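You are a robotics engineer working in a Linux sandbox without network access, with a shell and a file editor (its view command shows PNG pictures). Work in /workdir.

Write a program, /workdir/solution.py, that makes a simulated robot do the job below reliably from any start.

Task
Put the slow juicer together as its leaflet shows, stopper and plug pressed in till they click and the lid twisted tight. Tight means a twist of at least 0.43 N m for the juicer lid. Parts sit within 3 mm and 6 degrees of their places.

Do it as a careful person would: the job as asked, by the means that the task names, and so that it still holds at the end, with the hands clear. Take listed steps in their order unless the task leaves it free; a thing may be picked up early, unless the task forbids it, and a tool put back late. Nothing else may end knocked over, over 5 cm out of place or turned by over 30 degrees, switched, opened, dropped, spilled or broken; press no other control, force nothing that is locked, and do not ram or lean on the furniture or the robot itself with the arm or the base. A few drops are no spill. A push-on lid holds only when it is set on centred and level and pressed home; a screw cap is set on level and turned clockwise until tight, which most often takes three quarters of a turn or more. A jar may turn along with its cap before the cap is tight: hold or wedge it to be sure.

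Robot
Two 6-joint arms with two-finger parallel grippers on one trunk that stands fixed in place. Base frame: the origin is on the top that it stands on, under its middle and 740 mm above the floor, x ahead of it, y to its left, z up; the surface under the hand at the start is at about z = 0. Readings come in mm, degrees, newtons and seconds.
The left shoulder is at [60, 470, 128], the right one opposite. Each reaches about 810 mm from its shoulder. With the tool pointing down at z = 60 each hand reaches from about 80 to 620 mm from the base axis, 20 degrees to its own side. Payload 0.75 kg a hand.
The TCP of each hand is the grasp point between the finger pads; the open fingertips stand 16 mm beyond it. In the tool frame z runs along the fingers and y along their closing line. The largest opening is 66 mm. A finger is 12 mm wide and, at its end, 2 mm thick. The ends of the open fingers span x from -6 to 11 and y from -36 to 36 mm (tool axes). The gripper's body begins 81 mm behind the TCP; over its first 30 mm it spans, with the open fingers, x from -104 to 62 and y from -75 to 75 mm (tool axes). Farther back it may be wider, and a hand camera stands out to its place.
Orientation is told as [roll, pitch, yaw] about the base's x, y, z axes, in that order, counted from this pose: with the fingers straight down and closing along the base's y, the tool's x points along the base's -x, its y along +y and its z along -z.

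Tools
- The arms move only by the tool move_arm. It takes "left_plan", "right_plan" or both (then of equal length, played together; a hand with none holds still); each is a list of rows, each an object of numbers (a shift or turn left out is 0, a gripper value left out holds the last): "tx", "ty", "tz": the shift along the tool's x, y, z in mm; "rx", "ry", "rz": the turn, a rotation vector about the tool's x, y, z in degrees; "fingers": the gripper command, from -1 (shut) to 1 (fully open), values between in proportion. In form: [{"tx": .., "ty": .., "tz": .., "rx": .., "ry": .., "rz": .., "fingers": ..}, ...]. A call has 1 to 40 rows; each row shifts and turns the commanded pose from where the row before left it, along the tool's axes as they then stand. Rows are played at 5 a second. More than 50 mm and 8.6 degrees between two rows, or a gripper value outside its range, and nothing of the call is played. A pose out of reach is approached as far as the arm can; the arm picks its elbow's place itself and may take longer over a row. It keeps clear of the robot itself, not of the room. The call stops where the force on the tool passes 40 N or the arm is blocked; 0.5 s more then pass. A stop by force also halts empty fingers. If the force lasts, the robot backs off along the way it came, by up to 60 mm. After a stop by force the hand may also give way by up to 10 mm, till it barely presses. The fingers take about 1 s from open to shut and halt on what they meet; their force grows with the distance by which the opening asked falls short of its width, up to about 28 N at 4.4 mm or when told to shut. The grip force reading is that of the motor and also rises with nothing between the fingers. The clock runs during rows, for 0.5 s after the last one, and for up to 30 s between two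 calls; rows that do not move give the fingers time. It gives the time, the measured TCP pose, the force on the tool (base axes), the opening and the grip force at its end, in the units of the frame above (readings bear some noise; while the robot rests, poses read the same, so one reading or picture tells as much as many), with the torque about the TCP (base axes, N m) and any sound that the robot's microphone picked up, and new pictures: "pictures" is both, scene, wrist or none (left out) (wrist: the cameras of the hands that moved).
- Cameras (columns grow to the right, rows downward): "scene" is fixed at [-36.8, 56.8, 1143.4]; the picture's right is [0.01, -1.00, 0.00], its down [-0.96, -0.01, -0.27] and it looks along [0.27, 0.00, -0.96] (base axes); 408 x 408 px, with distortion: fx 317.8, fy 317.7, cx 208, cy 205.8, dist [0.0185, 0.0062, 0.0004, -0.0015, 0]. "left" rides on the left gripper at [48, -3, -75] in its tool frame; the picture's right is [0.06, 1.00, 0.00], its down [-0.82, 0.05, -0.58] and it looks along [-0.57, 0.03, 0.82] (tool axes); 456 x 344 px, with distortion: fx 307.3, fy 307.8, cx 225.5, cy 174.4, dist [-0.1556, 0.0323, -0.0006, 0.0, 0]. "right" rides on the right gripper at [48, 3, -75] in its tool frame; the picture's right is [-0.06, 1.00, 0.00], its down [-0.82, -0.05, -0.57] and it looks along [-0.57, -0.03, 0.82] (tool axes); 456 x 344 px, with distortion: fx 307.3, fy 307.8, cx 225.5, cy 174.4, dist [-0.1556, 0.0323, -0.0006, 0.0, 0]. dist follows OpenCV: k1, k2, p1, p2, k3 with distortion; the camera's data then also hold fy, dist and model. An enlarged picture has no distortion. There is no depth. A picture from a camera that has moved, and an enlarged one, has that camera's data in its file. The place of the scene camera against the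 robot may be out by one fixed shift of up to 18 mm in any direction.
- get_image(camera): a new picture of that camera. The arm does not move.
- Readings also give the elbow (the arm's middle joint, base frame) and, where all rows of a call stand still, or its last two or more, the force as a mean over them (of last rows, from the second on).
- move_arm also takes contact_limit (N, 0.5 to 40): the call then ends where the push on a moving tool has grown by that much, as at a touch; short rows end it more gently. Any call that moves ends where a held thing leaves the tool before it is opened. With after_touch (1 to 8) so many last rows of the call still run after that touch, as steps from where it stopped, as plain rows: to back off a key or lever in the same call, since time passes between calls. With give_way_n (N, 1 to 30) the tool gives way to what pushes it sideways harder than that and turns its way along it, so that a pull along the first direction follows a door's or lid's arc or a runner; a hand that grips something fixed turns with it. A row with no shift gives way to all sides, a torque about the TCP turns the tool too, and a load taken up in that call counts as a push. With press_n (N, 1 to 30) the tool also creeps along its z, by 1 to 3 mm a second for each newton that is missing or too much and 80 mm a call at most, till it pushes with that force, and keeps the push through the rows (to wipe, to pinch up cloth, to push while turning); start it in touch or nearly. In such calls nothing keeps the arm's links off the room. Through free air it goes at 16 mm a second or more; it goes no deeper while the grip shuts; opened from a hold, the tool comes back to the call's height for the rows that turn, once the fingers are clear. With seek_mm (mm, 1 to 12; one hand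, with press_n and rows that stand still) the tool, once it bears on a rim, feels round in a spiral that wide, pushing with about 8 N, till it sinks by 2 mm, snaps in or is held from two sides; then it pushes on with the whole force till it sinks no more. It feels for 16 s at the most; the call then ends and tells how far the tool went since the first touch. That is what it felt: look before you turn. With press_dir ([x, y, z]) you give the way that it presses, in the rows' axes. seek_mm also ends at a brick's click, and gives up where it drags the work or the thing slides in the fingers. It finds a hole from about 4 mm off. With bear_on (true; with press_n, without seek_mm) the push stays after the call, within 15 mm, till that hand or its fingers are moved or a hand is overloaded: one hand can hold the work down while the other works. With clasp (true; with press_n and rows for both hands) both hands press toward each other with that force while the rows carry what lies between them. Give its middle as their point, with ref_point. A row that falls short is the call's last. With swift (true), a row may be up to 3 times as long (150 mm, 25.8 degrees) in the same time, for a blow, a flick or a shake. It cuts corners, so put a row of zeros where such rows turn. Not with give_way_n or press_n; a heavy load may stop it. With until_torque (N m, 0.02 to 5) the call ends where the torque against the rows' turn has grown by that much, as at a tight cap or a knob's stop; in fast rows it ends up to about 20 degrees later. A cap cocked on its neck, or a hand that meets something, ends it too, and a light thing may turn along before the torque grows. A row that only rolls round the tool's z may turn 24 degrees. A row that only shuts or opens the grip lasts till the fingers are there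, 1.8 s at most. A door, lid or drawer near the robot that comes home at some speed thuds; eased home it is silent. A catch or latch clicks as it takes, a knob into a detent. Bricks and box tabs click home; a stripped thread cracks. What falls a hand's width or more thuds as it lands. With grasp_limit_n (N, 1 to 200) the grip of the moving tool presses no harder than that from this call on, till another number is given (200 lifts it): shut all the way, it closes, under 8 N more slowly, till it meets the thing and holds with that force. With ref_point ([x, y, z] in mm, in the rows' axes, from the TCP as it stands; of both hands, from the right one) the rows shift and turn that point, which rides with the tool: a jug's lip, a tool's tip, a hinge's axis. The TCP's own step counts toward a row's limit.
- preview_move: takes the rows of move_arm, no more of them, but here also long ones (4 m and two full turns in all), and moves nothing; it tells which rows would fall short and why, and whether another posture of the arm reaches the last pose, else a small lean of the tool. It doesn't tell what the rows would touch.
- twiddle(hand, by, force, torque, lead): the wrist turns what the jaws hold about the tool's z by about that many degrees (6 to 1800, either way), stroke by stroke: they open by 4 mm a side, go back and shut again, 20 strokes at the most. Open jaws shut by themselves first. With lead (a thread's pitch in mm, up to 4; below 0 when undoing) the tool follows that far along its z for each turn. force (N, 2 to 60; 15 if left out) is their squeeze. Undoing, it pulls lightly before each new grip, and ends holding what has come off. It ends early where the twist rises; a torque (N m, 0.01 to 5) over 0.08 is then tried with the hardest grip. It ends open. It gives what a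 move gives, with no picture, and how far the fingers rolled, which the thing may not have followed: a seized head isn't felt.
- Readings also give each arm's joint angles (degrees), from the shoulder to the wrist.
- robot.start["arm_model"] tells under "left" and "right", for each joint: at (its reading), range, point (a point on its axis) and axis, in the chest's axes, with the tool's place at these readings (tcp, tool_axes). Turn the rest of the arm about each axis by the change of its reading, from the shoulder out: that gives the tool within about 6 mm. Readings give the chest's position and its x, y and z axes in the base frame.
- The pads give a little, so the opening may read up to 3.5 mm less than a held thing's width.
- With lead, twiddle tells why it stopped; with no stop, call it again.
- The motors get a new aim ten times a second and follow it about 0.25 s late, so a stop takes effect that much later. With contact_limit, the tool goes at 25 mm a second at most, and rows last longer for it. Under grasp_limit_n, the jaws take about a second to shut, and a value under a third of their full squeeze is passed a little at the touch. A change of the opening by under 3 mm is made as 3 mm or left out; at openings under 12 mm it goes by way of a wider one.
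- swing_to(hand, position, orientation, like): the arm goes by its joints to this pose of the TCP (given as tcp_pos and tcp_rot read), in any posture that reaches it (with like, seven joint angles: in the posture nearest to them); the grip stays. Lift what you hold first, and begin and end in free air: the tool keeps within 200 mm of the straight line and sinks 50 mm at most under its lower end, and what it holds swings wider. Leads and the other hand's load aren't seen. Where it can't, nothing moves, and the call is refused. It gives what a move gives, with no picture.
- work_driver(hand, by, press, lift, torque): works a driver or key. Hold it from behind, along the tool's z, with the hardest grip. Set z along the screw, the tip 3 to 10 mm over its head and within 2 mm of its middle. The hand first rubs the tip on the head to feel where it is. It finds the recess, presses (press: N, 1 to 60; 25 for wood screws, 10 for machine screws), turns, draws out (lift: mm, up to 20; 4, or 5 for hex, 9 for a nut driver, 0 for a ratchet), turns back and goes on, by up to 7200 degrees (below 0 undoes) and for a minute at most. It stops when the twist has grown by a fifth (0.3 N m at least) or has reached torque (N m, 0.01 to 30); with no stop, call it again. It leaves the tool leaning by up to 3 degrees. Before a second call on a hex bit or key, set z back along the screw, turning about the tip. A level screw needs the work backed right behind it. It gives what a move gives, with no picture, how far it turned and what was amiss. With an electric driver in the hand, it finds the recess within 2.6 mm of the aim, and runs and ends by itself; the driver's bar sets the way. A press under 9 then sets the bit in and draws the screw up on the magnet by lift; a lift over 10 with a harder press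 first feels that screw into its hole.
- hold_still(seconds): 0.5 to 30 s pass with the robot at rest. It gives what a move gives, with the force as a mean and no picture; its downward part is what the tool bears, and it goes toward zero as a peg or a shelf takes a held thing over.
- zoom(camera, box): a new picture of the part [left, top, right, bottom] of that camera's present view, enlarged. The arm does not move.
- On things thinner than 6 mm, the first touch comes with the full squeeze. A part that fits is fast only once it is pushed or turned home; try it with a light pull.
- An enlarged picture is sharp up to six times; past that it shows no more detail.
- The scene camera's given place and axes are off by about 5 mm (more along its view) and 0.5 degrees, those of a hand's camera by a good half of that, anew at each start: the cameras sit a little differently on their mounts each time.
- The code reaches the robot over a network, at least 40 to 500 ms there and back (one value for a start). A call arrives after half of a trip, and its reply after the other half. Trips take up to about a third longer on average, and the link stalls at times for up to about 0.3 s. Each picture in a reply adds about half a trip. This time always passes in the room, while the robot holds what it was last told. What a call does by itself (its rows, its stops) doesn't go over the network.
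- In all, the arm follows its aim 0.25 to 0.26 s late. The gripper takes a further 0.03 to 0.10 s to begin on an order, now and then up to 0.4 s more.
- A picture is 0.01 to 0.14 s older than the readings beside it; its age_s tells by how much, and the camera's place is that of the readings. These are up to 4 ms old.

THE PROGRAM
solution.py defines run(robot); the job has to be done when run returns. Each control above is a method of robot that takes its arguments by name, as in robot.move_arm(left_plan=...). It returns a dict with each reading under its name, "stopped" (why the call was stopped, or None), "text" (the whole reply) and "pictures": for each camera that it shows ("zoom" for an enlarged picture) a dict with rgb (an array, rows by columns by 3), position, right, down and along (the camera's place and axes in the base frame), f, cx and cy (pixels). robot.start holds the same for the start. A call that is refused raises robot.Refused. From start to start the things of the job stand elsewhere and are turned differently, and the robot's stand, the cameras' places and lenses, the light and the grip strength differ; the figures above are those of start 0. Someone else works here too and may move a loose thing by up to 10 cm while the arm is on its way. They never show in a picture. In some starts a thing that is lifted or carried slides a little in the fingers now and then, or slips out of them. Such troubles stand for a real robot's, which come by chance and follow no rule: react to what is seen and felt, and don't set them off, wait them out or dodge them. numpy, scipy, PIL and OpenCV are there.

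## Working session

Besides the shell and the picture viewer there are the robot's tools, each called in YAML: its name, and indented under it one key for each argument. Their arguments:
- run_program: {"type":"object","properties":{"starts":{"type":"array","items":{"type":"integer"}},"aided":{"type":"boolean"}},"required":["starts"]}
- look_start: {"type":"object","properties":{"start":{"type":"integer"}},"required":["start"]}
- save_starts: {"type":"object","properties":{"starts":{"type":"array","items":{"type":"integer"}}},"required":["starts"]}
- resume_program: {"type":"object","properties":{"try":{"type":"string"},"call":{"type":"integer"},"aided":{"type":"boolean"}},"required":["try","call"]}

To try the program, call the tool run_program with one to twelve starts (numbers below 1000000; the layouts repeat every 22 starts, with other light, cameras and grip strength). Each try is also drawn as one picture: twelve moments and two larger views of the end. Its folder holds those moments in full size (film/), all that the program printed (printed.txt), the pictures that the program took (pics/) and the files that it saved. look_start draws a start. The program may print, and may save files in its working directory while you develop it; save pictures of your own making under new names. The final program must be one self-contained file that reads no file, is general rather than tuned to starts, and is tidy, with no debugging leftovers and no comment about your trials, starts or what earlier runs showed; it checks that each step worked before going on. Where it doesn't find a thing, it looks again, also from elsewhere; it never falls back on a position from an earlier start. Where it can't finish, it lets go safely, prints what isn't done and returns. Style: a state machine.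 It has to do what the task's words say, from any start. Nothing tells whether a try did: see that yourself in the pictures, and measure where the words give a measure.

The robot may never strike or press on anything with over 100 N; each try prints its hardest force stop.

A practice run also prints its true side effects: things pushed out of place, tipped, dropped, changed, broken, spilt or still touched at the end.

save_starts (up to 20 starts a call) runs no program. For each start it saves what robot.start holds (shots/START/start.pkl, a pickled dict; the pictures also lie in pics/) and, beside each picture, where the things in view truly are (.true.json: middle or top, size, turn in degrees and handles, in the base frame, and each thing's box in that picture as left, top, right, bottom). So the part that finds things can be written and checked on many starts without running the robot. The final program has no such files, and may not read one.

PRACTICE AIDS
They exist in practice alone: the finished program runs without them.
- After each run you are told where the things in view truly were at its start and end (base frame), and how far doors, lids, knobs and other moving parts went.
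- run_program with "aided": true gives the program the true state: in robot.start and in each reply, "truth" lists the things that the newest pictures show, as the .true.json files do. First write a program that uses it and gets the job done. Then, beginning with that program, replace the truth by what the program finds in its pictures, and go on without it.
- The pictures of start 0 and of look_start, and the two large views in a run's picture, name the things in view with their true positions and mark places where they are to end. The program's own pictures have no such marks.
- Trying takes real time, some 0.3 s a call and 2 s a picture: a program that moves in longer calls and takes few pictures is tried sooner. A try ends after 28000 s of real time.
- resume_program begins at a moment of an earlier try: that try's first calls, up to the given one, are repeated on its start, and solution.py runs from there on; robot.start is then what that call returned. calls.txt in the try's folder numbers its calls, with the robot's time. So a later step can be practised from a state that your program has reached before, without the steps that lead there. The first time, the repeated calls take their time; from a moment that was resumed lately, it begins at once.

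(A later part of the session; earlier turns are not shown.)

```bash
cd /workdir; sed -n 1,270p src/h_job.py
```

```text
# ---------------------------------------------------------------- the job

CALIBRATION_VIEWS = ((0, 0, 0, 260), (70, 15, 0, 250), (-70, 15, 0, 250), (150, 35, 0, 240), (0, 10, 25, 220),
                     (0, 10, -25, 220), (-150, 45, 10, 240), (100, 30, -20, 200), (-100, 30, 20, 200), (0, -12, 0, 190))
PARKING = (60, 85, 20)          # how far out the idle arms are swung, in the order in which it is tried
TIGHT, TIGHTEST = 0.52, 0.66    # N m on the lid as the wrist reads it, friction allowed for: enough, and the aim
PATIENCE = 9                    # troubles with one part before the job is given up
HOPS = [(radius * math.cos(2.4 * k), radius * math.sin(2.4 * k), (0, 2, -2, 3.5, -3.5)[k % 5])
        for k, radius in enumerate(0.75 * np.sqrt(np.arange(12)))]


class Job:
    """The state machine. Each state is a method that returns the next one; Trouble leads to recover."""

    def __init__(self, robot):
        self.robot = robot
        self.arms = [Arm(robot, "right"), Arm(robot, "left")]
        self.room = Room()
        self.scene_error = np.eye(4)
        self.calibrated = False
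        self.move = None
        self.troubles = 0
        self.fastened = set()

    def run(self):
        state = self.survey
        while state:
            try:
                state = state()
            except (Trouble, self.robot.Refused) as trouble:
                print(f"{state.__name__}: {trouble}")
                self.troubles += 1
                state = self.recover if self.troubles < PATIENCE else self.give_up if self.troubles < PATIENCE + 3 else None
        for part in PARTS:
            if part.name not in self.room.seated:
                print(f"Not done: the {part.name} is not in its place.")

    @property
    def next_part(self):
        return next((part for part in PARTS if part.name not in self.room.seated), None)

    @property
    def missing(self):
        return [part.name for part in PARTS if part.name not in self.room.poses]

    # ---- ways

    def travel(self, arm, pose, opening=None):
        """Takes the hand, with what it holds, through free air to a pose."""
        goal = arm.reach(pose, -2)
        if goal is None:
            raise Trouble(f"the {arm.side} arm does not reach there")
        arm.synchronise()
        points = hand_points(max(arm.opening, opening or 0))
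        if self.move and self.move.holding and self.move.arm is arm:
            points = np.r_[points, apply(inverse(self.move.grasp), self.move.part.shape.points[::5])]
        arm.trim = np.zeros(6)
        arm.follow(self.room.route(arm, goal, points), opening)

    def park(self, but=None, swing=PARKING[0]):
        """Swings the arms out to the sides, where they hide nothing and are out of each other's way."""
        for arm in self.arms:
            pose = arm.shoulder @ spin(2, swing * arm.outward) @ shift(400, 0, 192) @ TOOL_DOWN
            if arm is not but and norm(arm.miss(pose, FINGERTIPS)) > 40:
                self.travel(arm, pose)

    def back_off(self, arm, opening):
        """Stops pushing, opens the fingers and draws them away."""
        arm.relax()
        here = arm.tool()
        arm.grip(opening)
        arm.slide(here @ shift(0, 0, -25), 5)
        arm.slide(here @ BACK, 10)

    def over_shaft(self, height):
        """The right arm takes over, upright over the shaft; returns its pose with the fingertips at this height."""
        arm = self.move.arm = self.arms[0]
        self.park(but=arm)
        base = self.room.poses["base"][:3, 3]
        return standing(*base + UP * (height + FINGERTIPS[2]), bearing(base - arm.shoulder[:3, 3])) @ TOOL_DOWN

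    # ---- looks

    def view(self, arms, point, turn, pitch, roll, distance):
        """Takes a hand's camera to about this view of a point; returns its arm, or None if none gets there."""
        arms = sorted(arms, key=lambda arm: norm(point - arm.shoulder[:3, 3]))
        for more, arm in itertools.product((0, 10, 20, 30), arms):
            pose = viewpoint(arm, point, turn, pitch + more, roll, distance)
            joints = arm.reach(pose, 3)
            if joints is not None and self.room.clearance(arm, [joints], hand_points(66)) > 35:
                self.park(but=arm)
                self.travel(arm, pose, 66)
                return arm
        return None

    def locate(self, picture, name, guess, spread):
        """The part's pose near the guess in a picture, or None if its edges and colour don't show there."""
        shape = SHAPES[name]
        found = fit([picture], shape, guess, spread, shift(*guess[:3, 3]), self.room.blockers(name))
        coloured = shape.clear or Finder(picture, self.room).colour(name, found.pose) > 0.12
        return found.pose if coloured and found.support > (0.36 if shape.clear else 0.52) else None

    def check_hold(self):
        """Finds how the part really sits in the fingers."""
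        move, arm, part = self.move, self.move.arm, self.move.part
        picture, tool = arm.look(), arm.tool()
        enough = 0.42 if part.shape.clear else 0.55
        for spread in ((1, 1, 2, 2.5, 2.5, 3.5), (5, 2, 6, 7, 12, 8), (5, 2, 6, 7, 30, 8)):
            squashes = [tool @ np.diag([1, share, 1, 1]) @ inverse(move.grasp) for share in part.squashes]
            found, guess = max(((fit([picture], part.shape, guess, spread, tool @ shift(0, 0, 12)), guess)
                                for guess in squashes), key=lambda pair: pair[0].merit)
            if found.support > enough or arm.empty:
                break
        if found.support < (enough if arm.empty else enough - 0.1):
            raise Trouble(f"the {part.name} doesn't show in the fingers")
        move.grasp = move.grasp @ inverse(tool) @ guess @ np.linalg.inv(found.pose) @ tool
        return picture

    def off_seat(self, part):
        """How far the part is beside and above its seat, and how much it is tilted."""
        off = inverse(self.room.seat(part)) @ self.room.poses[part.name]
        return norm(off[:2, 3]), off[2, 3], tilt(off)

    # ---- states: finding

    def survey(self):
        """The scene camera finds the base and the loose parts; where one is missing, the arms step aside."""
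        room = self.room
        for swing in np.roll(PARKING, -self.troubles):
            self.park(swing=swing)
            shot = overhead(self.robot)
            picture = Picture(shot, self.scene_error @ camera_pose(shot))
            picture.hidden[shot["rgb"].max(2) == 0] = 1
            for corners in bodies(self.arms[0]) + bodies(self.arms[1]):
                picture.hide(corners)
            finder = Finder(picture, room)
            if "base" not in room.poses and not self.find_base(finder):
                continue
            picture.hide(apply(room.leaflet, SHEET))
            for name, pose in list(room.poses.items()):
                if name not in ("base", *room.seated) and finder.in_view(name, pose):
                    if finder.confirm(name, pose)[0] < Finder.SURE:
                        del room.poses[name]
            finder.find(self.missing, table_points(*TABLE, 4), toppled=self.calibrated)
            if not self.missing or self.move and self.missing == [self.move.part.name] and self.near_juicer():
                break
        if "base" not in room.poses:
            raise Trouble("the scene camera doesn't find the base")
        return self.choose if self.calibrated else self.calibrate

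    def near_juicer(self):
        return norm((self.move.last_seen - self.room.poses["base"][:3, 3])[:2]) < 180

    def find_base(self, finder):
        """Finds the base, whose size also tells the scene camera's height, and the leaflet behind it."""
        score, pose = finder.candidates("base", [np.eye(4)], table_points((150, -350), (600, 250), 4))[0]
        if score < 0.55:
            return False
        pose = pose @ spin(2, 180 * (pose[1, 0] > 0))
        pose = fit([finder.picture], SHAPES["base"], pose, (5, 5, 12, 0, 0, 1)).pose
        self.scene_error = shift(0, 0, -pose[2, 3])
        finder.picture.pose = self.scene_error @ finder.picture.pose
        self.room.poses["base"] = self.scene_error @ pose
        leaflet = finder.leaflet()
        if leaflet is not None:
            self.room.leaflet = leaflet
        return True

    def calibrate(self):
        """Each hand's camera sees the base from several sides, which tells the errors of its arm."""
        room, base_shape = self.room, SHAPES["base"]
        for arm, spread in zip(self.arms, ((15, 15, 1), (0.1, 0.1, 0.02))):
            start, sightings = room.poses["base"], []
            for view in CALIBRATION_VIEWS:
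                base = room.poses["base"]
                if not self.view([arm], apply(base, (0, 0, 90)), *view):
                    continue
                picture, blockers = arm.look(), room.blockers("base")
                doubt = np.array([18, 18, 8, 2.5, 2.5, 3]) * (1 if len(sightings) < 3 else 0.4)
                found = fit([picture], base_shape, base, doubt, base @ shift(0, 0, 100), blockers, 5)
                found = fit([picture], base_shape, found.pose, (3, 3, 3, 1, 1, 1), blockers=blockers)
                if found.support > 0.55:
                    sightings.append(sighting(arm.joints, picture, found))
                    change = adjust(arm, start, spread, sightings) @ inverse(base)
                    room.shift_all(change)
                    self.scene_error = change @ self.scene_error
            if len(sightings) < 5:
                raise Trouble(f"the {arm.side} hand's camera doesn't find the base")
        self.calibrated = True
        return self.survey

    def search(self):
        """The hands' cameras look for a part that the scene camera doesn't find: at its seat, then all round."""
        room, part = self.room, self.next_part
        seat, base = room.seat(part), room.poses["base"]
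        for turn in (0, 90):
            arm = self.view(self.arms, seat[:3, 3] + part.shape.height / 2 * UP, turn, 0, 0, 210)
            picture = arm and arm.look()
            for height in (0, part.drop + part.entry / 2, part.drop + part.entry) if arm else ():
                pose = self.locate(picture, part.name, shift(0, 0, height) @ seat, (6, 6, 7, 9, 9, 3))
                if pose is not None:
                    room.poses[part.name] = pose
                    return self.choose
        for x, y in ((0, 0), (-150, -130), (150, -130), (-150, 130), (150, 130), (330, 0), (-330, 0), (330, 200)):
            arm = self.view(self.arms, apply(base, (x, y, 0)), 0, 0, 0, 400)
            if arm:
                Finder(arm.look(), room).find([part.name], room.resting_spots(), toppled=True)
            if part.name in room.poses:
                return self.choose
        raise Trouble(f"the {part.name} is nowhere to be seen")

    # ---- states: carrying

    def choose(self):
        part = self.next_part
        if part is None:
            self.park()
            return None
        if part.name not in self.room.poses:
            return self.search
        move = plan(self.room, self.arms, part)
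        if move is None:
            del self.room.poses[part.name]
            raise Trouble(f"no arm can take the {part.name}")
        self.move = move
        move.touch_up = part.name in STANDING_FREE and "drum" in self.room.seated and self.off_seat(part)[0] < 10
        return self.approach

    def approach(self):
        """Takes the hand near the part and has a close look at it."""
        move, arm, part = self.move, self.move.arm, self.move.part
        self.park(but=arm)
        self.travel(arm, move.source @ move.grasp @ BACK, part.opening)
        move.source = self.room.poses[part.name] = self.look_at_source()
        return self.judge() or self.grasp

    def look_at_source(self):
        """Where the hand's camera now sees the part that is to be taken."""
        move, part = self.move, self.move.part
        toppled = tilt(move.source) > 45
        on_table = move.source[2, 3] < 5 and not toppled
        spread = (7, 7, 1.5, 0.5, 0.5, 3 * part.shape.keyed) if on_table else (3, 3, 2, 3, 3, 2 + 6 * toppled)
        pose = self.locate(move.arm.look(), part.name, move.source, spread)
        if pose is None:
            del self.room.poses[part.name]
            raise Trouble(f"the {part.name} is not where it was")
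        return levelled(pose) if on_table else pose

    def grasp(self):
        move, arm, part = self.move, self.move.arm, self.move.part
        pose = move.source @ move.grasp
        clear = apply(move.source, part.shape.points)[:, 2].max() - apply(pose, FINGERTIPS)[2] + 5
        before = pose
        if part.offset and tilt(move.source) > 45:
            before = shift(*move.source[:3, 2] * (part.shape.height - part.tips + 6)) @ pose
        arm.slide(shift(0, 0, clear + 14) @ before)
        arm.line_up(before, FINGERTIPS, clear, 1.5)
        if norm((self.look_at_source() - move.source)[:2, 3]) > 4:
            raise Trouble(f"the {part.name} has moved")
        if arm.sink(before, FINGERTIPS, 5) > 4:
            raise Trouble(f"the fingers meet something above the {part.name}")
        if before is not pose:
            arm.correct(pose)
        arm.settle(pose, FINGERTIPS, 1.2)
        arm.grip(0, part.squeeze)
        move.grasp, move.holding = inverse(move.source) @ arm.tool(), True
        del self.room.poses[part.name]
        arm.rise(10 if move.touch_up else 30)
        return self.carry
```

```bash
cd /workdir; sed -n 270,510p src/h_job.py
```

```text
    def carry(self):
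        move, arm, part = self.move, self.move.arm, self.move.part
        self.check_hold()
        if not move.touch_up:
            hover = move.entry + (40 if part.name in BUNGS else 22)
            cost, move.target = best_turn(self.room, arm, part, move.target, move.grasp, hover)
            if cost == np.inf:
                return self.put_aside
            self.travel(arm, move.tool(hover))
            picture = self.check_hold()
            if move.to_seat and part.name in BUNGS:
                self.follow_drum(picture, [(part.shape, arm.tool() @ inverse(move.grasp))])
                move.target[:2, 3] = self.room.seat(part)[:2, 3]
                arm.slide(move.tool(move.entry + 18))
        arm.sounds = ""
        return self.lower

    def follow_drum(self, picture, blockers):
        """The drum has some play on the base; its black spouts tell where it stands now."""
        found = fit([picture], SPOUTS, self.room.poses["drum"], (0.8, 0.8, 0.2, 0.1, 0.1, 1.2),
                    blockers=self.room.blockers("drum") + blockers)
        if found.support > 0.4 and found.seen > 0.15:
            self.room.poses["drum"] = found.pose

    def lower(self):
        """Lowers the part gently; where it comes to rest on an edge, lifts it and tries a little to the side."""
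        move, arm, part = self.move, self.move.arm, self.move.part
        height = move.entry
        for x, y, turn in HOPS[:None if move.to_seat and not move.touch_up else 1]:
            place = shift(x, y) @ move.target @ spin(2, turn * part.shape.keyed)
            on_shaft = part.name == "auger" and move.to_seat
            height = arm.come_down(place @ move.grasp, move.foot, height + 3, 0.4, near=18 if on_shaft else 3)
            if on_shaft and 3 < height < 18:
                height = self.turn_in()
            if height < 3 or not move.to_seat or move.touch_up:
                return self.release
            arm.rise(16)
            self.check_hold()
        raise Trouble(f"the {part.name} stays {height:.0f} mm above its place")

    def turn_in(self):
        """Turns the auger to and fro under a light push till its socket takes the six-sided shaft."""
        move, arm = self.move, self.move.arm
        start = move.height()
        for turn in [0] + [6] * 6 + [-6] * 12:
            move.target = move.target @ spin(2, turn)
            arm.bear_down(move.tool(), move.foot, 6)
            if move.height() < start - 4:
                arm.relax()
                return arm.sink(move.tool(), move.foot, near=3)
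        return move.height()

    def release(self):
        """Lets go; a push fit is first pushed as far as the grip bears."""
        move, arm, part = self.move, self.move.arm, self.move.part
        if move.to_seat and part.name in BUNGS:
            self.press_till(self.clicked, (10, 14))
        if move.to_seat and part.name == "seal":
            arm.grip(0)
            self.press_till(lambda: move.height() < -10, (10, 14, 18, 20))
        move.holding = False
        self.room.poses[part.name] = shift(0, 0, -part.drop * move.to_seat) @ move.target
        self.back_off(arm, part.opening)
        if part.name in BUNGS and self.clicked():
            self.fastened.add(part.name)
        return self.verify if move.to_seat else self.choose

    def put_aside(self):
        """Sets a part that is held badly down on a free spot of the table."""
        move, arm, part = self.move, self.move.arm, self.move.part
        for spot in free_spots(self.room, part, move.last_seen):
            cost, move.target = best_turn(self.room, arm, part, spot, move.grasp, 45)
            if cost < 15:
                break
        else:
            raise Trouble(f"there is no room to set the {part.name} down")
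        move.to_seat = False
        self.travel(arm, move.tool(45))
        arm.come_down(move.tool(), move.foot, 27, 2.0)
        move.holding = False
        self.back_off(arm, part.opening)
        raise Trouble(f"the {part.name} has to be taken anew")

    # ---- states: fastening

    def clicked(self):
        return "snap" in self.move.arm.sounds

    def press_till(self, home, forces):
        """Presses harder and harder till a test says that the part is home; returns the test's last word."""
        for force in forces:
            if home():
                break
            self.move.arm.press(force)
        return home()

    def click(self):
        """Presses a bung that hasn't clicked yet home with the shut fingertips."""
        arm, part = self.move.arm, self.move.part
        pose = arm.tool()
        corner = FINGERTIPS + (np.clip(-60 * pose[2, 0], -5, 5), 0, 0)
        top = np.r_[self.room.poses[part.name][:2, 3], self.room.seat(part)[2, 3] + part.shape.height]
        pose = shift(*top - apply(pose, corner) - 2 * UP) @ pose
        arm.slide(shift(0, 0, 26) @ pose, opening=0)
        arm.come_down(pose, corner, 11, 0.8)
        self.press_till(self.clicked, (10, 14, 18, 22, 26, 30, 30))
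        self.back_off(arm, 0)
        if not self.clicked():
            raise Trouble(f"the {part.name} doesn't click")
        self.fastened.add(part.name)
        return self.verify

    def push_seal(self):
        """The fingertips straddle the shaft and push the seal down to the drum's floor."""
        part = self.move.part
        pose = self.over_shaft(part.z + part.shape.height - 2) @ shift(-FINGERTIPS[0])
        arm = self.move.arm
        self.travel(arm, shift(0, 0, 45) @ pose, 18)
        arm.come_down(pose, FINGERTIPS, 27, 0.5)
        home = self.press_till(lambda: arm.miss(pose, FINGERTIPS)[2] > -3.6, (12, 16, 20, 23, 26, 28, 30, 30))
        self.back_off(arm, 30)
        if not home:
            raise Trouble("the seal doesn't go down the shaft")
        self.room.poses["seal"] = self.room.seat(part)
        self.fastened.add("seal")
        return self.verify

    def tighten(self):
        """Takes the lid by its chute and turns it clockwise, stroke by stroke, till the wrist reads that it is tight."""
        pose = self.over_shaft(self.move.part.z + 52)
        arm, axis, most = self.move.arm, (0, 0, FINGERTIPS[2]), 0.0
        beside_chute = pose @ shift(55, 0, -55)
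        self.travel(arm, beside_chute, 66)
        arm.slide(shift(0, 0, 16) @ pose, 8)
        arm.come_down(pose, axis, 5, 1.0)
        straight = arm.aim[5]
        for stroke in range(5):
            arm.roll(-150 - arm.aim[5])
            arm.settle(pose, axis)
            arm.grip(0)
            turned, slipped, torque, peak = 0, 0, 0.0, 0.0
            while peak < TIGHTEST and slipped < 4 and turned < 290:
                step = 3 if max(most, peak) > 0.25 else 12
                turned, torque = turned + step, arm.roll(step)
                slipped, peak = (slipped + 1) * (peak > max(torque, 0.25)), max(peak, torque)
            most = max(most, peak)
            arm.roll(-2 * torque)
            arm.grip(66)
            if most >= max(TIGHT, TIGHTEST - 0.05 * stroke):
                break
        arm.roll(straight - arm.aim[5])
        arm.slide(beside_chute, 8)
        if most < TIGHT:
            raise Trouble(f"the lid takes only {most:.2f} N m")
        self.fastened.add("lid")
        return self.verify

    # ---- states: checking

    def judge(self):
        """The state that follows for a part seen at its seat; None if it has to be taken and put in anew."""
        part = self.move.part
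        beside, above, slant = self.off_seat(part)
        fasten = {"stopper": self.click, "plug": self.click, "seal": self.push_seal, "lid": self.tighten}.get(part.name)
        if part.name in self.fastened:
            return self.accept if beside < 5 and abs(above) < 5 else None
        if fasten:
            return fasten if beside < 3.5 and -4 < above < part.drop + 5 and slant < 8 - 4 * (part.name == "lid") else None
        play = 3.5 if part.name not in STANDING_FREE else 3.0 if self.move.touch_up else 2.0 + 0.4 * self.troubles
        return self.accept if beside < play and abs(above) < 4.5 and slant < 4 else None

    def verify(self):
        """Looks at the part that the hand has just let go."""
        room, part = self.room, self.move.part
        loose = part.drop if part.name == "seal" and part.name not in self.fastened else 0
        guess = shift(0, 0, loose / 2) @ room.poses.pop(part.name)
        pose = self.locate(self.move.arm.look(), part.name, guess, (2, 2, 2.5 + loose / 3, 2, 2, 1.5 * part.shape.keyed))
        if pose is None:
            raise Trouble(f"the {part.name} doesn't show in its place")
        room.poses[part.name] = pose
        state = self.judge()
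        if state is None:
            print("verify: the {} is {:.1f} mm beside and {:.1f} mm above its place, tilted by {:.0f} degrees"
                  .format(part.name, *self.off_seat(part)))
            self.fastened.discard(part.name)
            self.troubles += 1
        return state or (self.choose if self.troubles < PATIENCE else self.give_up)

    def accept(self):
        """Counts the part as seated. The sieve is light, so it is looked at again after the presses beside it."""
        room, part = self.room, self.move.part
        seat = room.seat(part)
        if part.name in STANDING_FREE:
            seat[:2, 3] = room.poses[part.name][:2, 3]
        room.poses[part.name] = seat
        room.seated.add(part.name)
        room.seated -= {"plug": {"sieve"}, "pusher": {"sieve", "pulp cup"}}.get(part.name, set())
        self.troubles = 0
        return self.choose

    # ---- states: when something has gone wrong

    def recover(self):
        """Goes on with a part that is still in the fingers; else clears the hand and looks at everything again."""
        move = self.move
        for arm in self.arms:
            arm.synchronise()
        if move and move.holding and not move.arm.empty:
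            move.setbacks += 1
            if not move.touch_up:
                over_seat = norm(move.arm.miss(move.tool(), move.foot)[:2]) < 15
                move.arm.rise(float(np.clip((move.entry + 22 - move.height()) * over_seat, 10, 90)))
                return self.carry if move.setbacks < 3 else self.put_aside
            return self.release
        if move:
            move.last_seen, move.holding = apply(move.arm.tool(), move.foot), False
            if self.room.clearance(move.arm, [move.arm.joints], hand_points(66)) < 25 or move.arm.opening < 10:
                move.arm.grip(max(move.part.opening, move.arm.opening))
                move.arm.rise(40)
        return self.survey

    def give_up(self):
        """Sets down what is held and clears the hands."""
        for arm in self.arms:
            arm.synchronise()
        if self.move and self.move.holding and not self.move.arm.empty:
            return self.put_aside
        self.park()
        return None


def run(robot):
    Job(robot).run()
```

```bash
cd /workdir; cat src/e_room.py src/f_parts.py
```

```text
# ---------------------------------------------------------------- room

def box_points(low, high, spacing=20):
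    axes = [np.linspace(a, b, 2 + int((b - a) / spacing)) for a, b in zip(low, high)]
    return np.stack(np.meshgrid(*axes), -1).reshape(-1, 3)


def table_points(low, high, step):
    return np.array([(x, y, 0.0) for x in np.arange(low[0], high[0], step) for y in np.arange(low[1], high[1], step)])


HAND_BODY = np.concatenate([box_points((-36, -83, -106), (36, 83, -66), 25), box_points((42, -26, -98), (70, 26, -66)),
                            box_points((-110, -28, -141), (-40, 28, -79), 25)])
FINGER = np.array([(2.5 + side * (6 + 0.3 * depth), thick, 16 - depth) for side in (-1, 0, 1) for depth, thick in
                   ((0, 2), (8, 5), (16, 8), (24, 13), (31, 17), (43, 22), (56, 26), (70, 26))])
SHEET = np.array([(x, y, z) for x, z in ((-97, 0), (40, 270), (100, 0)) for y in (-205, 205)], float)


def hand_points(opening):
    finger = FINGER + (0, opening / 2, 0)
    return np.concatenate([finger, finger * (1, -1, 1), HAND_BODY])


def bodies(arm):
    """The corners of an arm's links and hand."""
    _, shoulder, elbow, wrist, _, _, tool = arm.frames(arm.joints)
    joints = [frame[:3, 3] for frame in (shoulder, elbow, wrist, tool @ shift(0, 0, -100))]
    cube = box_points((-35,) * 3, (35,) * 3, 100)
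    return [np.r_[a + cube, b + cube] for a, b in zip(joints, joints[1:])] + [apply(tool, hand_points(arm.opening))]


class Room:
    """What stands where, and how near the arms come to it."""

    def __init__(self):
        self.poses, self.seated = {}, set()
        self.leaflet = shift(2000)

    def seat(self, part):
        return self.poses[part.parent] @ shift(part.x, 0, part.z)

    def shift_all(self, change):
        self.poses = {name: change @ pose for name, pose in self.poses.items()}
        self.leaflet = change @ self.leaflet

    def resting_spots(self):
        """Where a part that has fallen may lie: on the table, and on the level faces of the juicer."""
        spots, square = [table_points(*TABLE, 4)], table_points((-180, -72), (180, 72), 3)
        radius = norm(square)
        faces = [(Base.TRAY, radius > 67), (Base.DECK + Drum.FLOOR * ("drum" in self.seated), radius < 54)]
        spots += [apply(self.poses["base"], square[inside] + height * UP) for height, inside in faces]
        return np.concatenate(spots)

    def blockers(self, but=None):
        return [(SHAPES[name], pose) for name, pose in self.poses.items() if name != but]

    def gaps(self, points, but=None, table=True, fixtures=True):
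        """How far each point is from the leaflet, the table, the robot's stands, what lies beyond them, and the parts."""
        sheet = apply(inverse(self.leaflet), points)
        gaps = np.maximum(box_gap(sheet, (-97, -205, 0), (100, 205, 270)),
                          0.44 * (sheet[:, 2] - 12) - 0.9 * (sheet[:, 0] + 97))
        if table:
            gaps = np.minimum(gaps, points[:, 2] + 6)
        if fixtures:
            stands = np.c_[points[:, 0] - 60, np.abs(points[:, 1]) - 470, points[:, 2]]
            gaps = np.minimum.reduce([
                gaps, cylinder_gap(points, 47, 0, 85), box_gap(points, (-300, -32, 0), (22, 32, 900)),
                cylinder_gap(stands, 100, 0, 15), cylinder_gap(stands, 68, 0, 150),
                box_gap(points, (150, 440, 0), (900, 1200, 40)), box_gap(points, (0, -1200, 0), (900, -600, 60)),
                box_gap(points, (350, -1200, 0), (900, -720, 270))])
        for name, pose in self.poses.items():
            shape = SHAPES[name]
            near = norm(points - pose[:3, 3]) < shape.bound + shape.height / 2 + 70
            if name != but and near.any():
                gaps[near] = np.minimum(gaps[near], shape.gap(apply(inverse(pose), points[near]), name in self.seated))
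        return gaps

    def clearance(self, arm, path, points, but=None):
        """The least gap along a path of joint readings, of the arm's links and of points that ride with the tool."""
        spots, radii = [], []
        for joints in path:
            _, _, elbow, wrist, _, _, tool = arm.frames(joints)
            spots += [apply(tool, points), np.linspace(elbow[:3, 3], wrist[:3, 3], 7),
                      apply(tool, [(0, 0, -130), (0, 0, -165)])]
            radii += [np.zeros(len(points)), np.full(9, 42.0)]
        return float((self.gaps(np.concatenate(spots), but) - np.concatenate(radii)).min())

    def route(self, arm, goal, points):
        """Up, over and down to the goal's joint readings, no higher and no more roundabout than it takes."""
        pairs = sorted(itertools.product(self.risers(arm, arm.aim, points), self.risers(arm, goal, points)),
                       key=lambda pair: len(pair[0][0]) + len(pair[1][0]))
        random = np.random.default_rng(len(self.seated))
        ways = [(pair, np.zeros(6)) for pair in pairs]
        ways += [(pairs[random.integers(len(pairs))], random.normal(size=6) * (0, 10, 15, 15, 15, 50))
                 for _ in range(200)]
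        best, best_score = None, -np.inf
        for ((up, up_gap), (down, down_gap)), detour in ways:
            if best_score >= (14 if detour.any() else 28):
                break
            count = 2 + int(max(norm(arm.tool(up[-1])[:3, 3] - arm.tool(down[-1])[:3, 3]) / 24,
                                (np.abs(up[-1] - down[-1]) + 2 * np.abs(detour)).max() / 5))
            shares = np.linspace(0, 1, count + 1)
            shares = (shares + shares ** 2 * (3 - 2 * shares))[:, None] / 2
            over = list(np.clip(up[-1] + (down[-1] - up[-1]) * shares + detour * np.sin(np.pi * shares),
                                LOWEST - 2, HIGHEST + 2))
            if min(up_gap, down_gap) > best_score + 1:
                score = min(self.clearance(arm, over, points), up_gap, down_gap, 28.0)
                if score > best_score + 1 or score == 28:
                    best, best_score = up[1:] + over + down[::-1][1:], score
        if best_score < 5:
            raise Trouble(f"the {arm.side} arm has no free way")
        return best

    def risers(self, arm, joints, points):
        """Ways up from these joint readings, of growing height, each with its clearance."""
        pose, path, ways, gap = arm.tool(joints), [joints], [], np.inf
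        spare = max(0.0, 28 - self.clearance(arm, path, points))
        for rise in range(0, 280, 20):
            if rise:
                higher = arm.reach(shift(0, 0, 20) @ pose)
                path = path + [path[-1] - (0, 2.5, 0, 0, 0, 0) if higher is None else higher]
                pose = arm.tool(path[-1])
                gap = min(gap, self.clearance(arm, path[-1:], points) + spare)
            if rise in (0, 40, 80, 140, 200, 260):
                ways.append((path, gap))
        return ways


# ---------------------------------------------------------------- parts and grasps

@dataclass
class Part:
    """Where a part belongs and how the fingers take it."""

    name: str
    parent: str             # what it is seated on
    x: float                # its seat in the parent's frame
    z: float
    entry: float            # how far it is lowered from where it first meets what is there
    offset: float           # from its axis to the middle of what the fingers take
    width: float            # of what the fingers take
    tips: float             # height of the fingertips on it
    squashes: tuple = (1,)  # the shares of its width that the grip may leave it
    squeeze: float = 200
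    drop: float = 0.0       # how far above the seat it is let go
    spare: float = 16.0     # by how much the fingers open wider than what they take

    @property
    def shape(self):
        return SHAPES[self.name]

    @property
    def opening(self):
        return min(66.0, self.width + self.spare)

    def grasp(self, turn, lean, side):
        """The tool's pose in the part's frame; it leans about the closing line."""
        tips = shift(0, side * self.offset, self.tips + 6 * abs(math.sin(math.radians(lean))))
        return spin(2, turn) @ tips @ spin(1, -lean) @ TOOL_DOWN @ shift(*-FINGERTIPS)


PARTS = [
    Part("pulp cup", "base", Base.RING_X, Base.TRAY, 5, 34.3, 3, 54),
    Part("juice cup", "base", -Base.RING_X, Base.TRAY, 5, 34.3, 3, 54),
    Part("sieve", "juice cup", 0, 56, 11, 32.1, 10, 11, (0.64, 0.7, 0.76, 0.82, 0.9), drop=3),
    Part("drum", "base", 0, Base.DECK, 34, 56.1, 4, 30),
    Part("stopper", "drum", Drum.JUICE_X, 14, 9, 0, 20, 12, (0.93,)),
    Part("plug", "drum", Drum.PULP_X, 14, 9, 0, 28, 12, (0.93,)),
    Part("seal", "base", 0, 110, 9, 0, 24, 1.5, (0.81,), 6, drop=20),
    Part("cage", "base", 0, 110, 45, 45.25, 4.5, 47.5, spare=11),
    Part("strainer", "base", 0, 110, 55, 39.25, 4.5, 59.5),
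    Part("auger", "base", 0, 120, 52, 0, 13.5, 58),
    Part("lid", "base", 0, 145.3, 9, 0, 43.4, 69, drop=3),
    Part("hopper", "base", 0, 225, 12, 45.75, 4.5, 27),
    Part("pusher", "base", 0, 194.3, 66, 0, 24.6, 60),
]
BUNGS = ("stopper", "plug")
PUSH_FITS = (*BUNGS, "seal")
STANDING_FREE = ("pulp cup", "juice cup", "sieve")
BACK = shift(0, 0, -55)
LEANS = (0, 10, -10, 20, -20, 30, -30, 40, -40, 50, -50, 60, -60, 125, -125, 140, -140)
TURNS = np.arange(0, 360, 15.0)


@dataclass
class Move:
    """One carry of a part, to its seat or to a free spot of the table."""

    part: Part
    arm: Arm
    grasp: np.ndarray       # the tool in the part's frame
    source: np.ndarray
    target: np.ndarray
    to_seat: bool
    cost: float
    touch_up: bool = False  # the part stands in its seat under a spout and is only shifted a little
    holding: bool = False
    setbacks: int = 0
    last_seen: np.ndarray = None

    def __post_init__(self):
        self.last_seen = self.source[:3, 3]

    @property
    def entry(self):
        return self.part.entry if self.to_seat and not self.touch_up else 1.0

    @property
    def foot(self):
        """The middle of the part's underside, in the tool frame."""
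        return inverse(self.grasp)[:3, 3]

    def tool(self, height=0.0):
        """The tool's pose with the part so far above its target."""
        return shift(0, 0, height) @ self.target @ self.grasp

    def height(self):
        return -self.arm.miss(self.tool(), self.foot)[2]


def awkwardness(room, arm, part, pose, rise, limit):
    """How ill a tool pose suits the arm, with the ways up and back from it, and how little room the hand has."""
    path = []
    for stop in (pose, shift(0, 0, rise) @ pose, pose @ BACK):
        path.append(arm.reach(stop, 3))
        if path[-1] is None:
            return np.inf
    _, _, elbow, roll, pitch, twist = np.abs(path).T
    cost = ((max(0, 40 - elbow.min()) / 14) ** 2 + (max(0, 60 - elbow[0]) / 18) ** 2 + (roll.max() / 60) ** 2
            + (twist.max() / 200) ** 2 + (max(0, 35 - pitch.min()) / 10) ** 2)
    if part.name in PUSH_FITS and pose[2, 3] > Base.DECK:
        cost += (max(0, 68 - elbow[0]) / 8) ** 2
    gap = room.clearance(arm, path, hand_points(part.opening), part.name) if cost < limit else -np.inf
    return cost + 3 * (max(0, 14 - gap) / 10) ** 2 + 8 * max(0, 1.5 - gap)


def best_turn(room, arm, part, place, grasp, rise, limit=45.0):
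    """The cost and pose of the turn about the part's own axis at which a grasp suits this place best."""
    best, lying = (np.inf, place), 45 < tilt(place) < 135
    if lying:
        place = place @ spin(2, bearing(place[2, :2]))
    for turn in (0,) if part.shape.keyed else (0, 180) if lying else TURNS:
        turned = place @ spin(2, turn)
        cost = awkwardness(room, arm, part, turned @ grasp, rise, min(limit, best[0]))
        if cost < min(limit, best[0]):
            best = cost, turned
    return best


def plan_move(room, arms, part, source, target, to_seat, limit=20.0):
    """The move whose arm and grasp suit both the place where the part is and its target, or None."""
    best, least = None, (tilt(source) + tilt(target)) / 2
    for lean, arm, side, turn in itertools.product(LEANS, arms, (1, -1) if part.offset else (1,),
                                                   TURNS if part.shape.keyed else (0,)):
        grasp, cost = part.grasp(turn, lean, side), ((abs(lean) - least) / 20) ** 2
        if cost >= limit or (part.offset and abs(lean) > 60):
            continue
        picking, taken = best_turn(room, arm, part, source, grasp, 30, limit - cost)
        if cost + picking < limit:
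            rise = part.entry + 22 if to_seat else 28
            putting, put = best_turn(room, arm, part, target, grasp, rise, limit - cost - picking)
            if cost + picking + putting < limit:
                limit = cost + picking + putting
                best = Move(part, arm, grasp, taken, put, to_seat, limit)
    return best


def free_spots(room, part, near):
    """Places on the table with room for the part and the fingers, well apart, the nearest to a point first."""
    spots = table_points((130, -400), (580, 330), 20)
    gaps = np.min([room.gaps(spots + (0, 0, z), part.name, table=False) for z in (8, 45)], axis=0)
    spots = spots[gaps > part.shape.bound + 20]
    while len(spots):
        spot = spots[np.argmin(norm(spots[:, :2] - near[:2]))]
        spots = spots[norm(spots - spot) > 45]
        yield standing(*spot, bearing(room.poses["base"][:, 0]))


def plan(room, arms, part):
    """The part's next move: to its seat, or first to a spot where it stands better for that."""
    source, seat = room.poses[part.name], shift(0, 0, part.drop) @ room.seat(part)
    best = plan_move(room, arms, part, source, seat, True)
    limit = best.cost - 6 if best else 36.0
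    rests = [rest for rest in part.shape.rests() if abs(tilt(rest) - 90) < 15] if tilt(source) > 140 else [np.eye(4)]
    for spot in itertools.islice(free_spots(room, part, (source + seat)[:3, 3] / 2), 24):
        if limit < 4:
            break
        for rest, yaw in itertools.product(rests, range(0, 360, 60) if tilt(source) > 140 else (0,)):
            onward = plan_move(room, arms, part, spot, seat, True, min(limit, 20))
            move = onward and plan_move(room, arms, part, source, spot @ spin(2, yaw) @ rest, False,
                                        min(limit - onward.cost, 24))
            if move:
                best, limit = move, move.cost + onward.cost - 4
    return best


# ---------------------------------------------------------------- calibration

ERROR_SPREAD = np.array([0.6, 0.6, 0.6, 3, 3, 3, 8, 8, 4, 0.5, 0.5, 0.5, 2.5, 2.5, 2.5, 0.4, 0.4, 0.4])


def viewpoint(arm, point, turn, pitch, roll, distance):
    """The tool pose from which the hand's camera looks at a point; turn counts from the arm's own bearing."""
    heading = bearing(point - arm.shoulder[:3, 3])
    pose = spin(2, heading) @ spin(1, -pitch) @ spin(0, roll) @ spin(2, turn) @ TOOL_DOWN
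    camera = pose @ arm.mount
    pose[:3, 3] = point - distance * camera[:3, 2] - camera[:3, 3]
    return pose


def adjust(arm, base, base_spread, sightings):
    """Fits the arm's errors and the base's place to sightings (joints, base in the camera, weight)."""
    def placed(values):
        return base @ standing(values[18], values[19], 0, values[20])

    def misses(values):
        arm.calibrate(values[:18])
        out = [values / np.r_[ERROR_SPREAD, base_spread]]
        for joints, seen, weight in sightings:
            miss = weight @ unscrew(inverse(arm.camera(joints) @ seen) @ placed(values))
            out.append(miss / (1 + miss @ miss / 40) ** 0.35)
        return np.concatenate(out)

    values = least_squares(misses, np.r_[arm.errors, 0, 0, 0], x_scale=np.r_[ERROR_SPREAD, base_spread]).x
    arm.calibrate(values[:18])
    return placed(values)


def sighting(joints, picture, found):
    doubt = np.linalg.inv(found.information + 1e-3 * np.eye(6)) + np.diag([0.25, 0.25, 0.25, 0.08, 0.08, 0.08]) ** 2
    return joints, inverse(picture.pose) @ found.pose, np.linalg.cholesky(np.linalg.inv(doubt)).T
```

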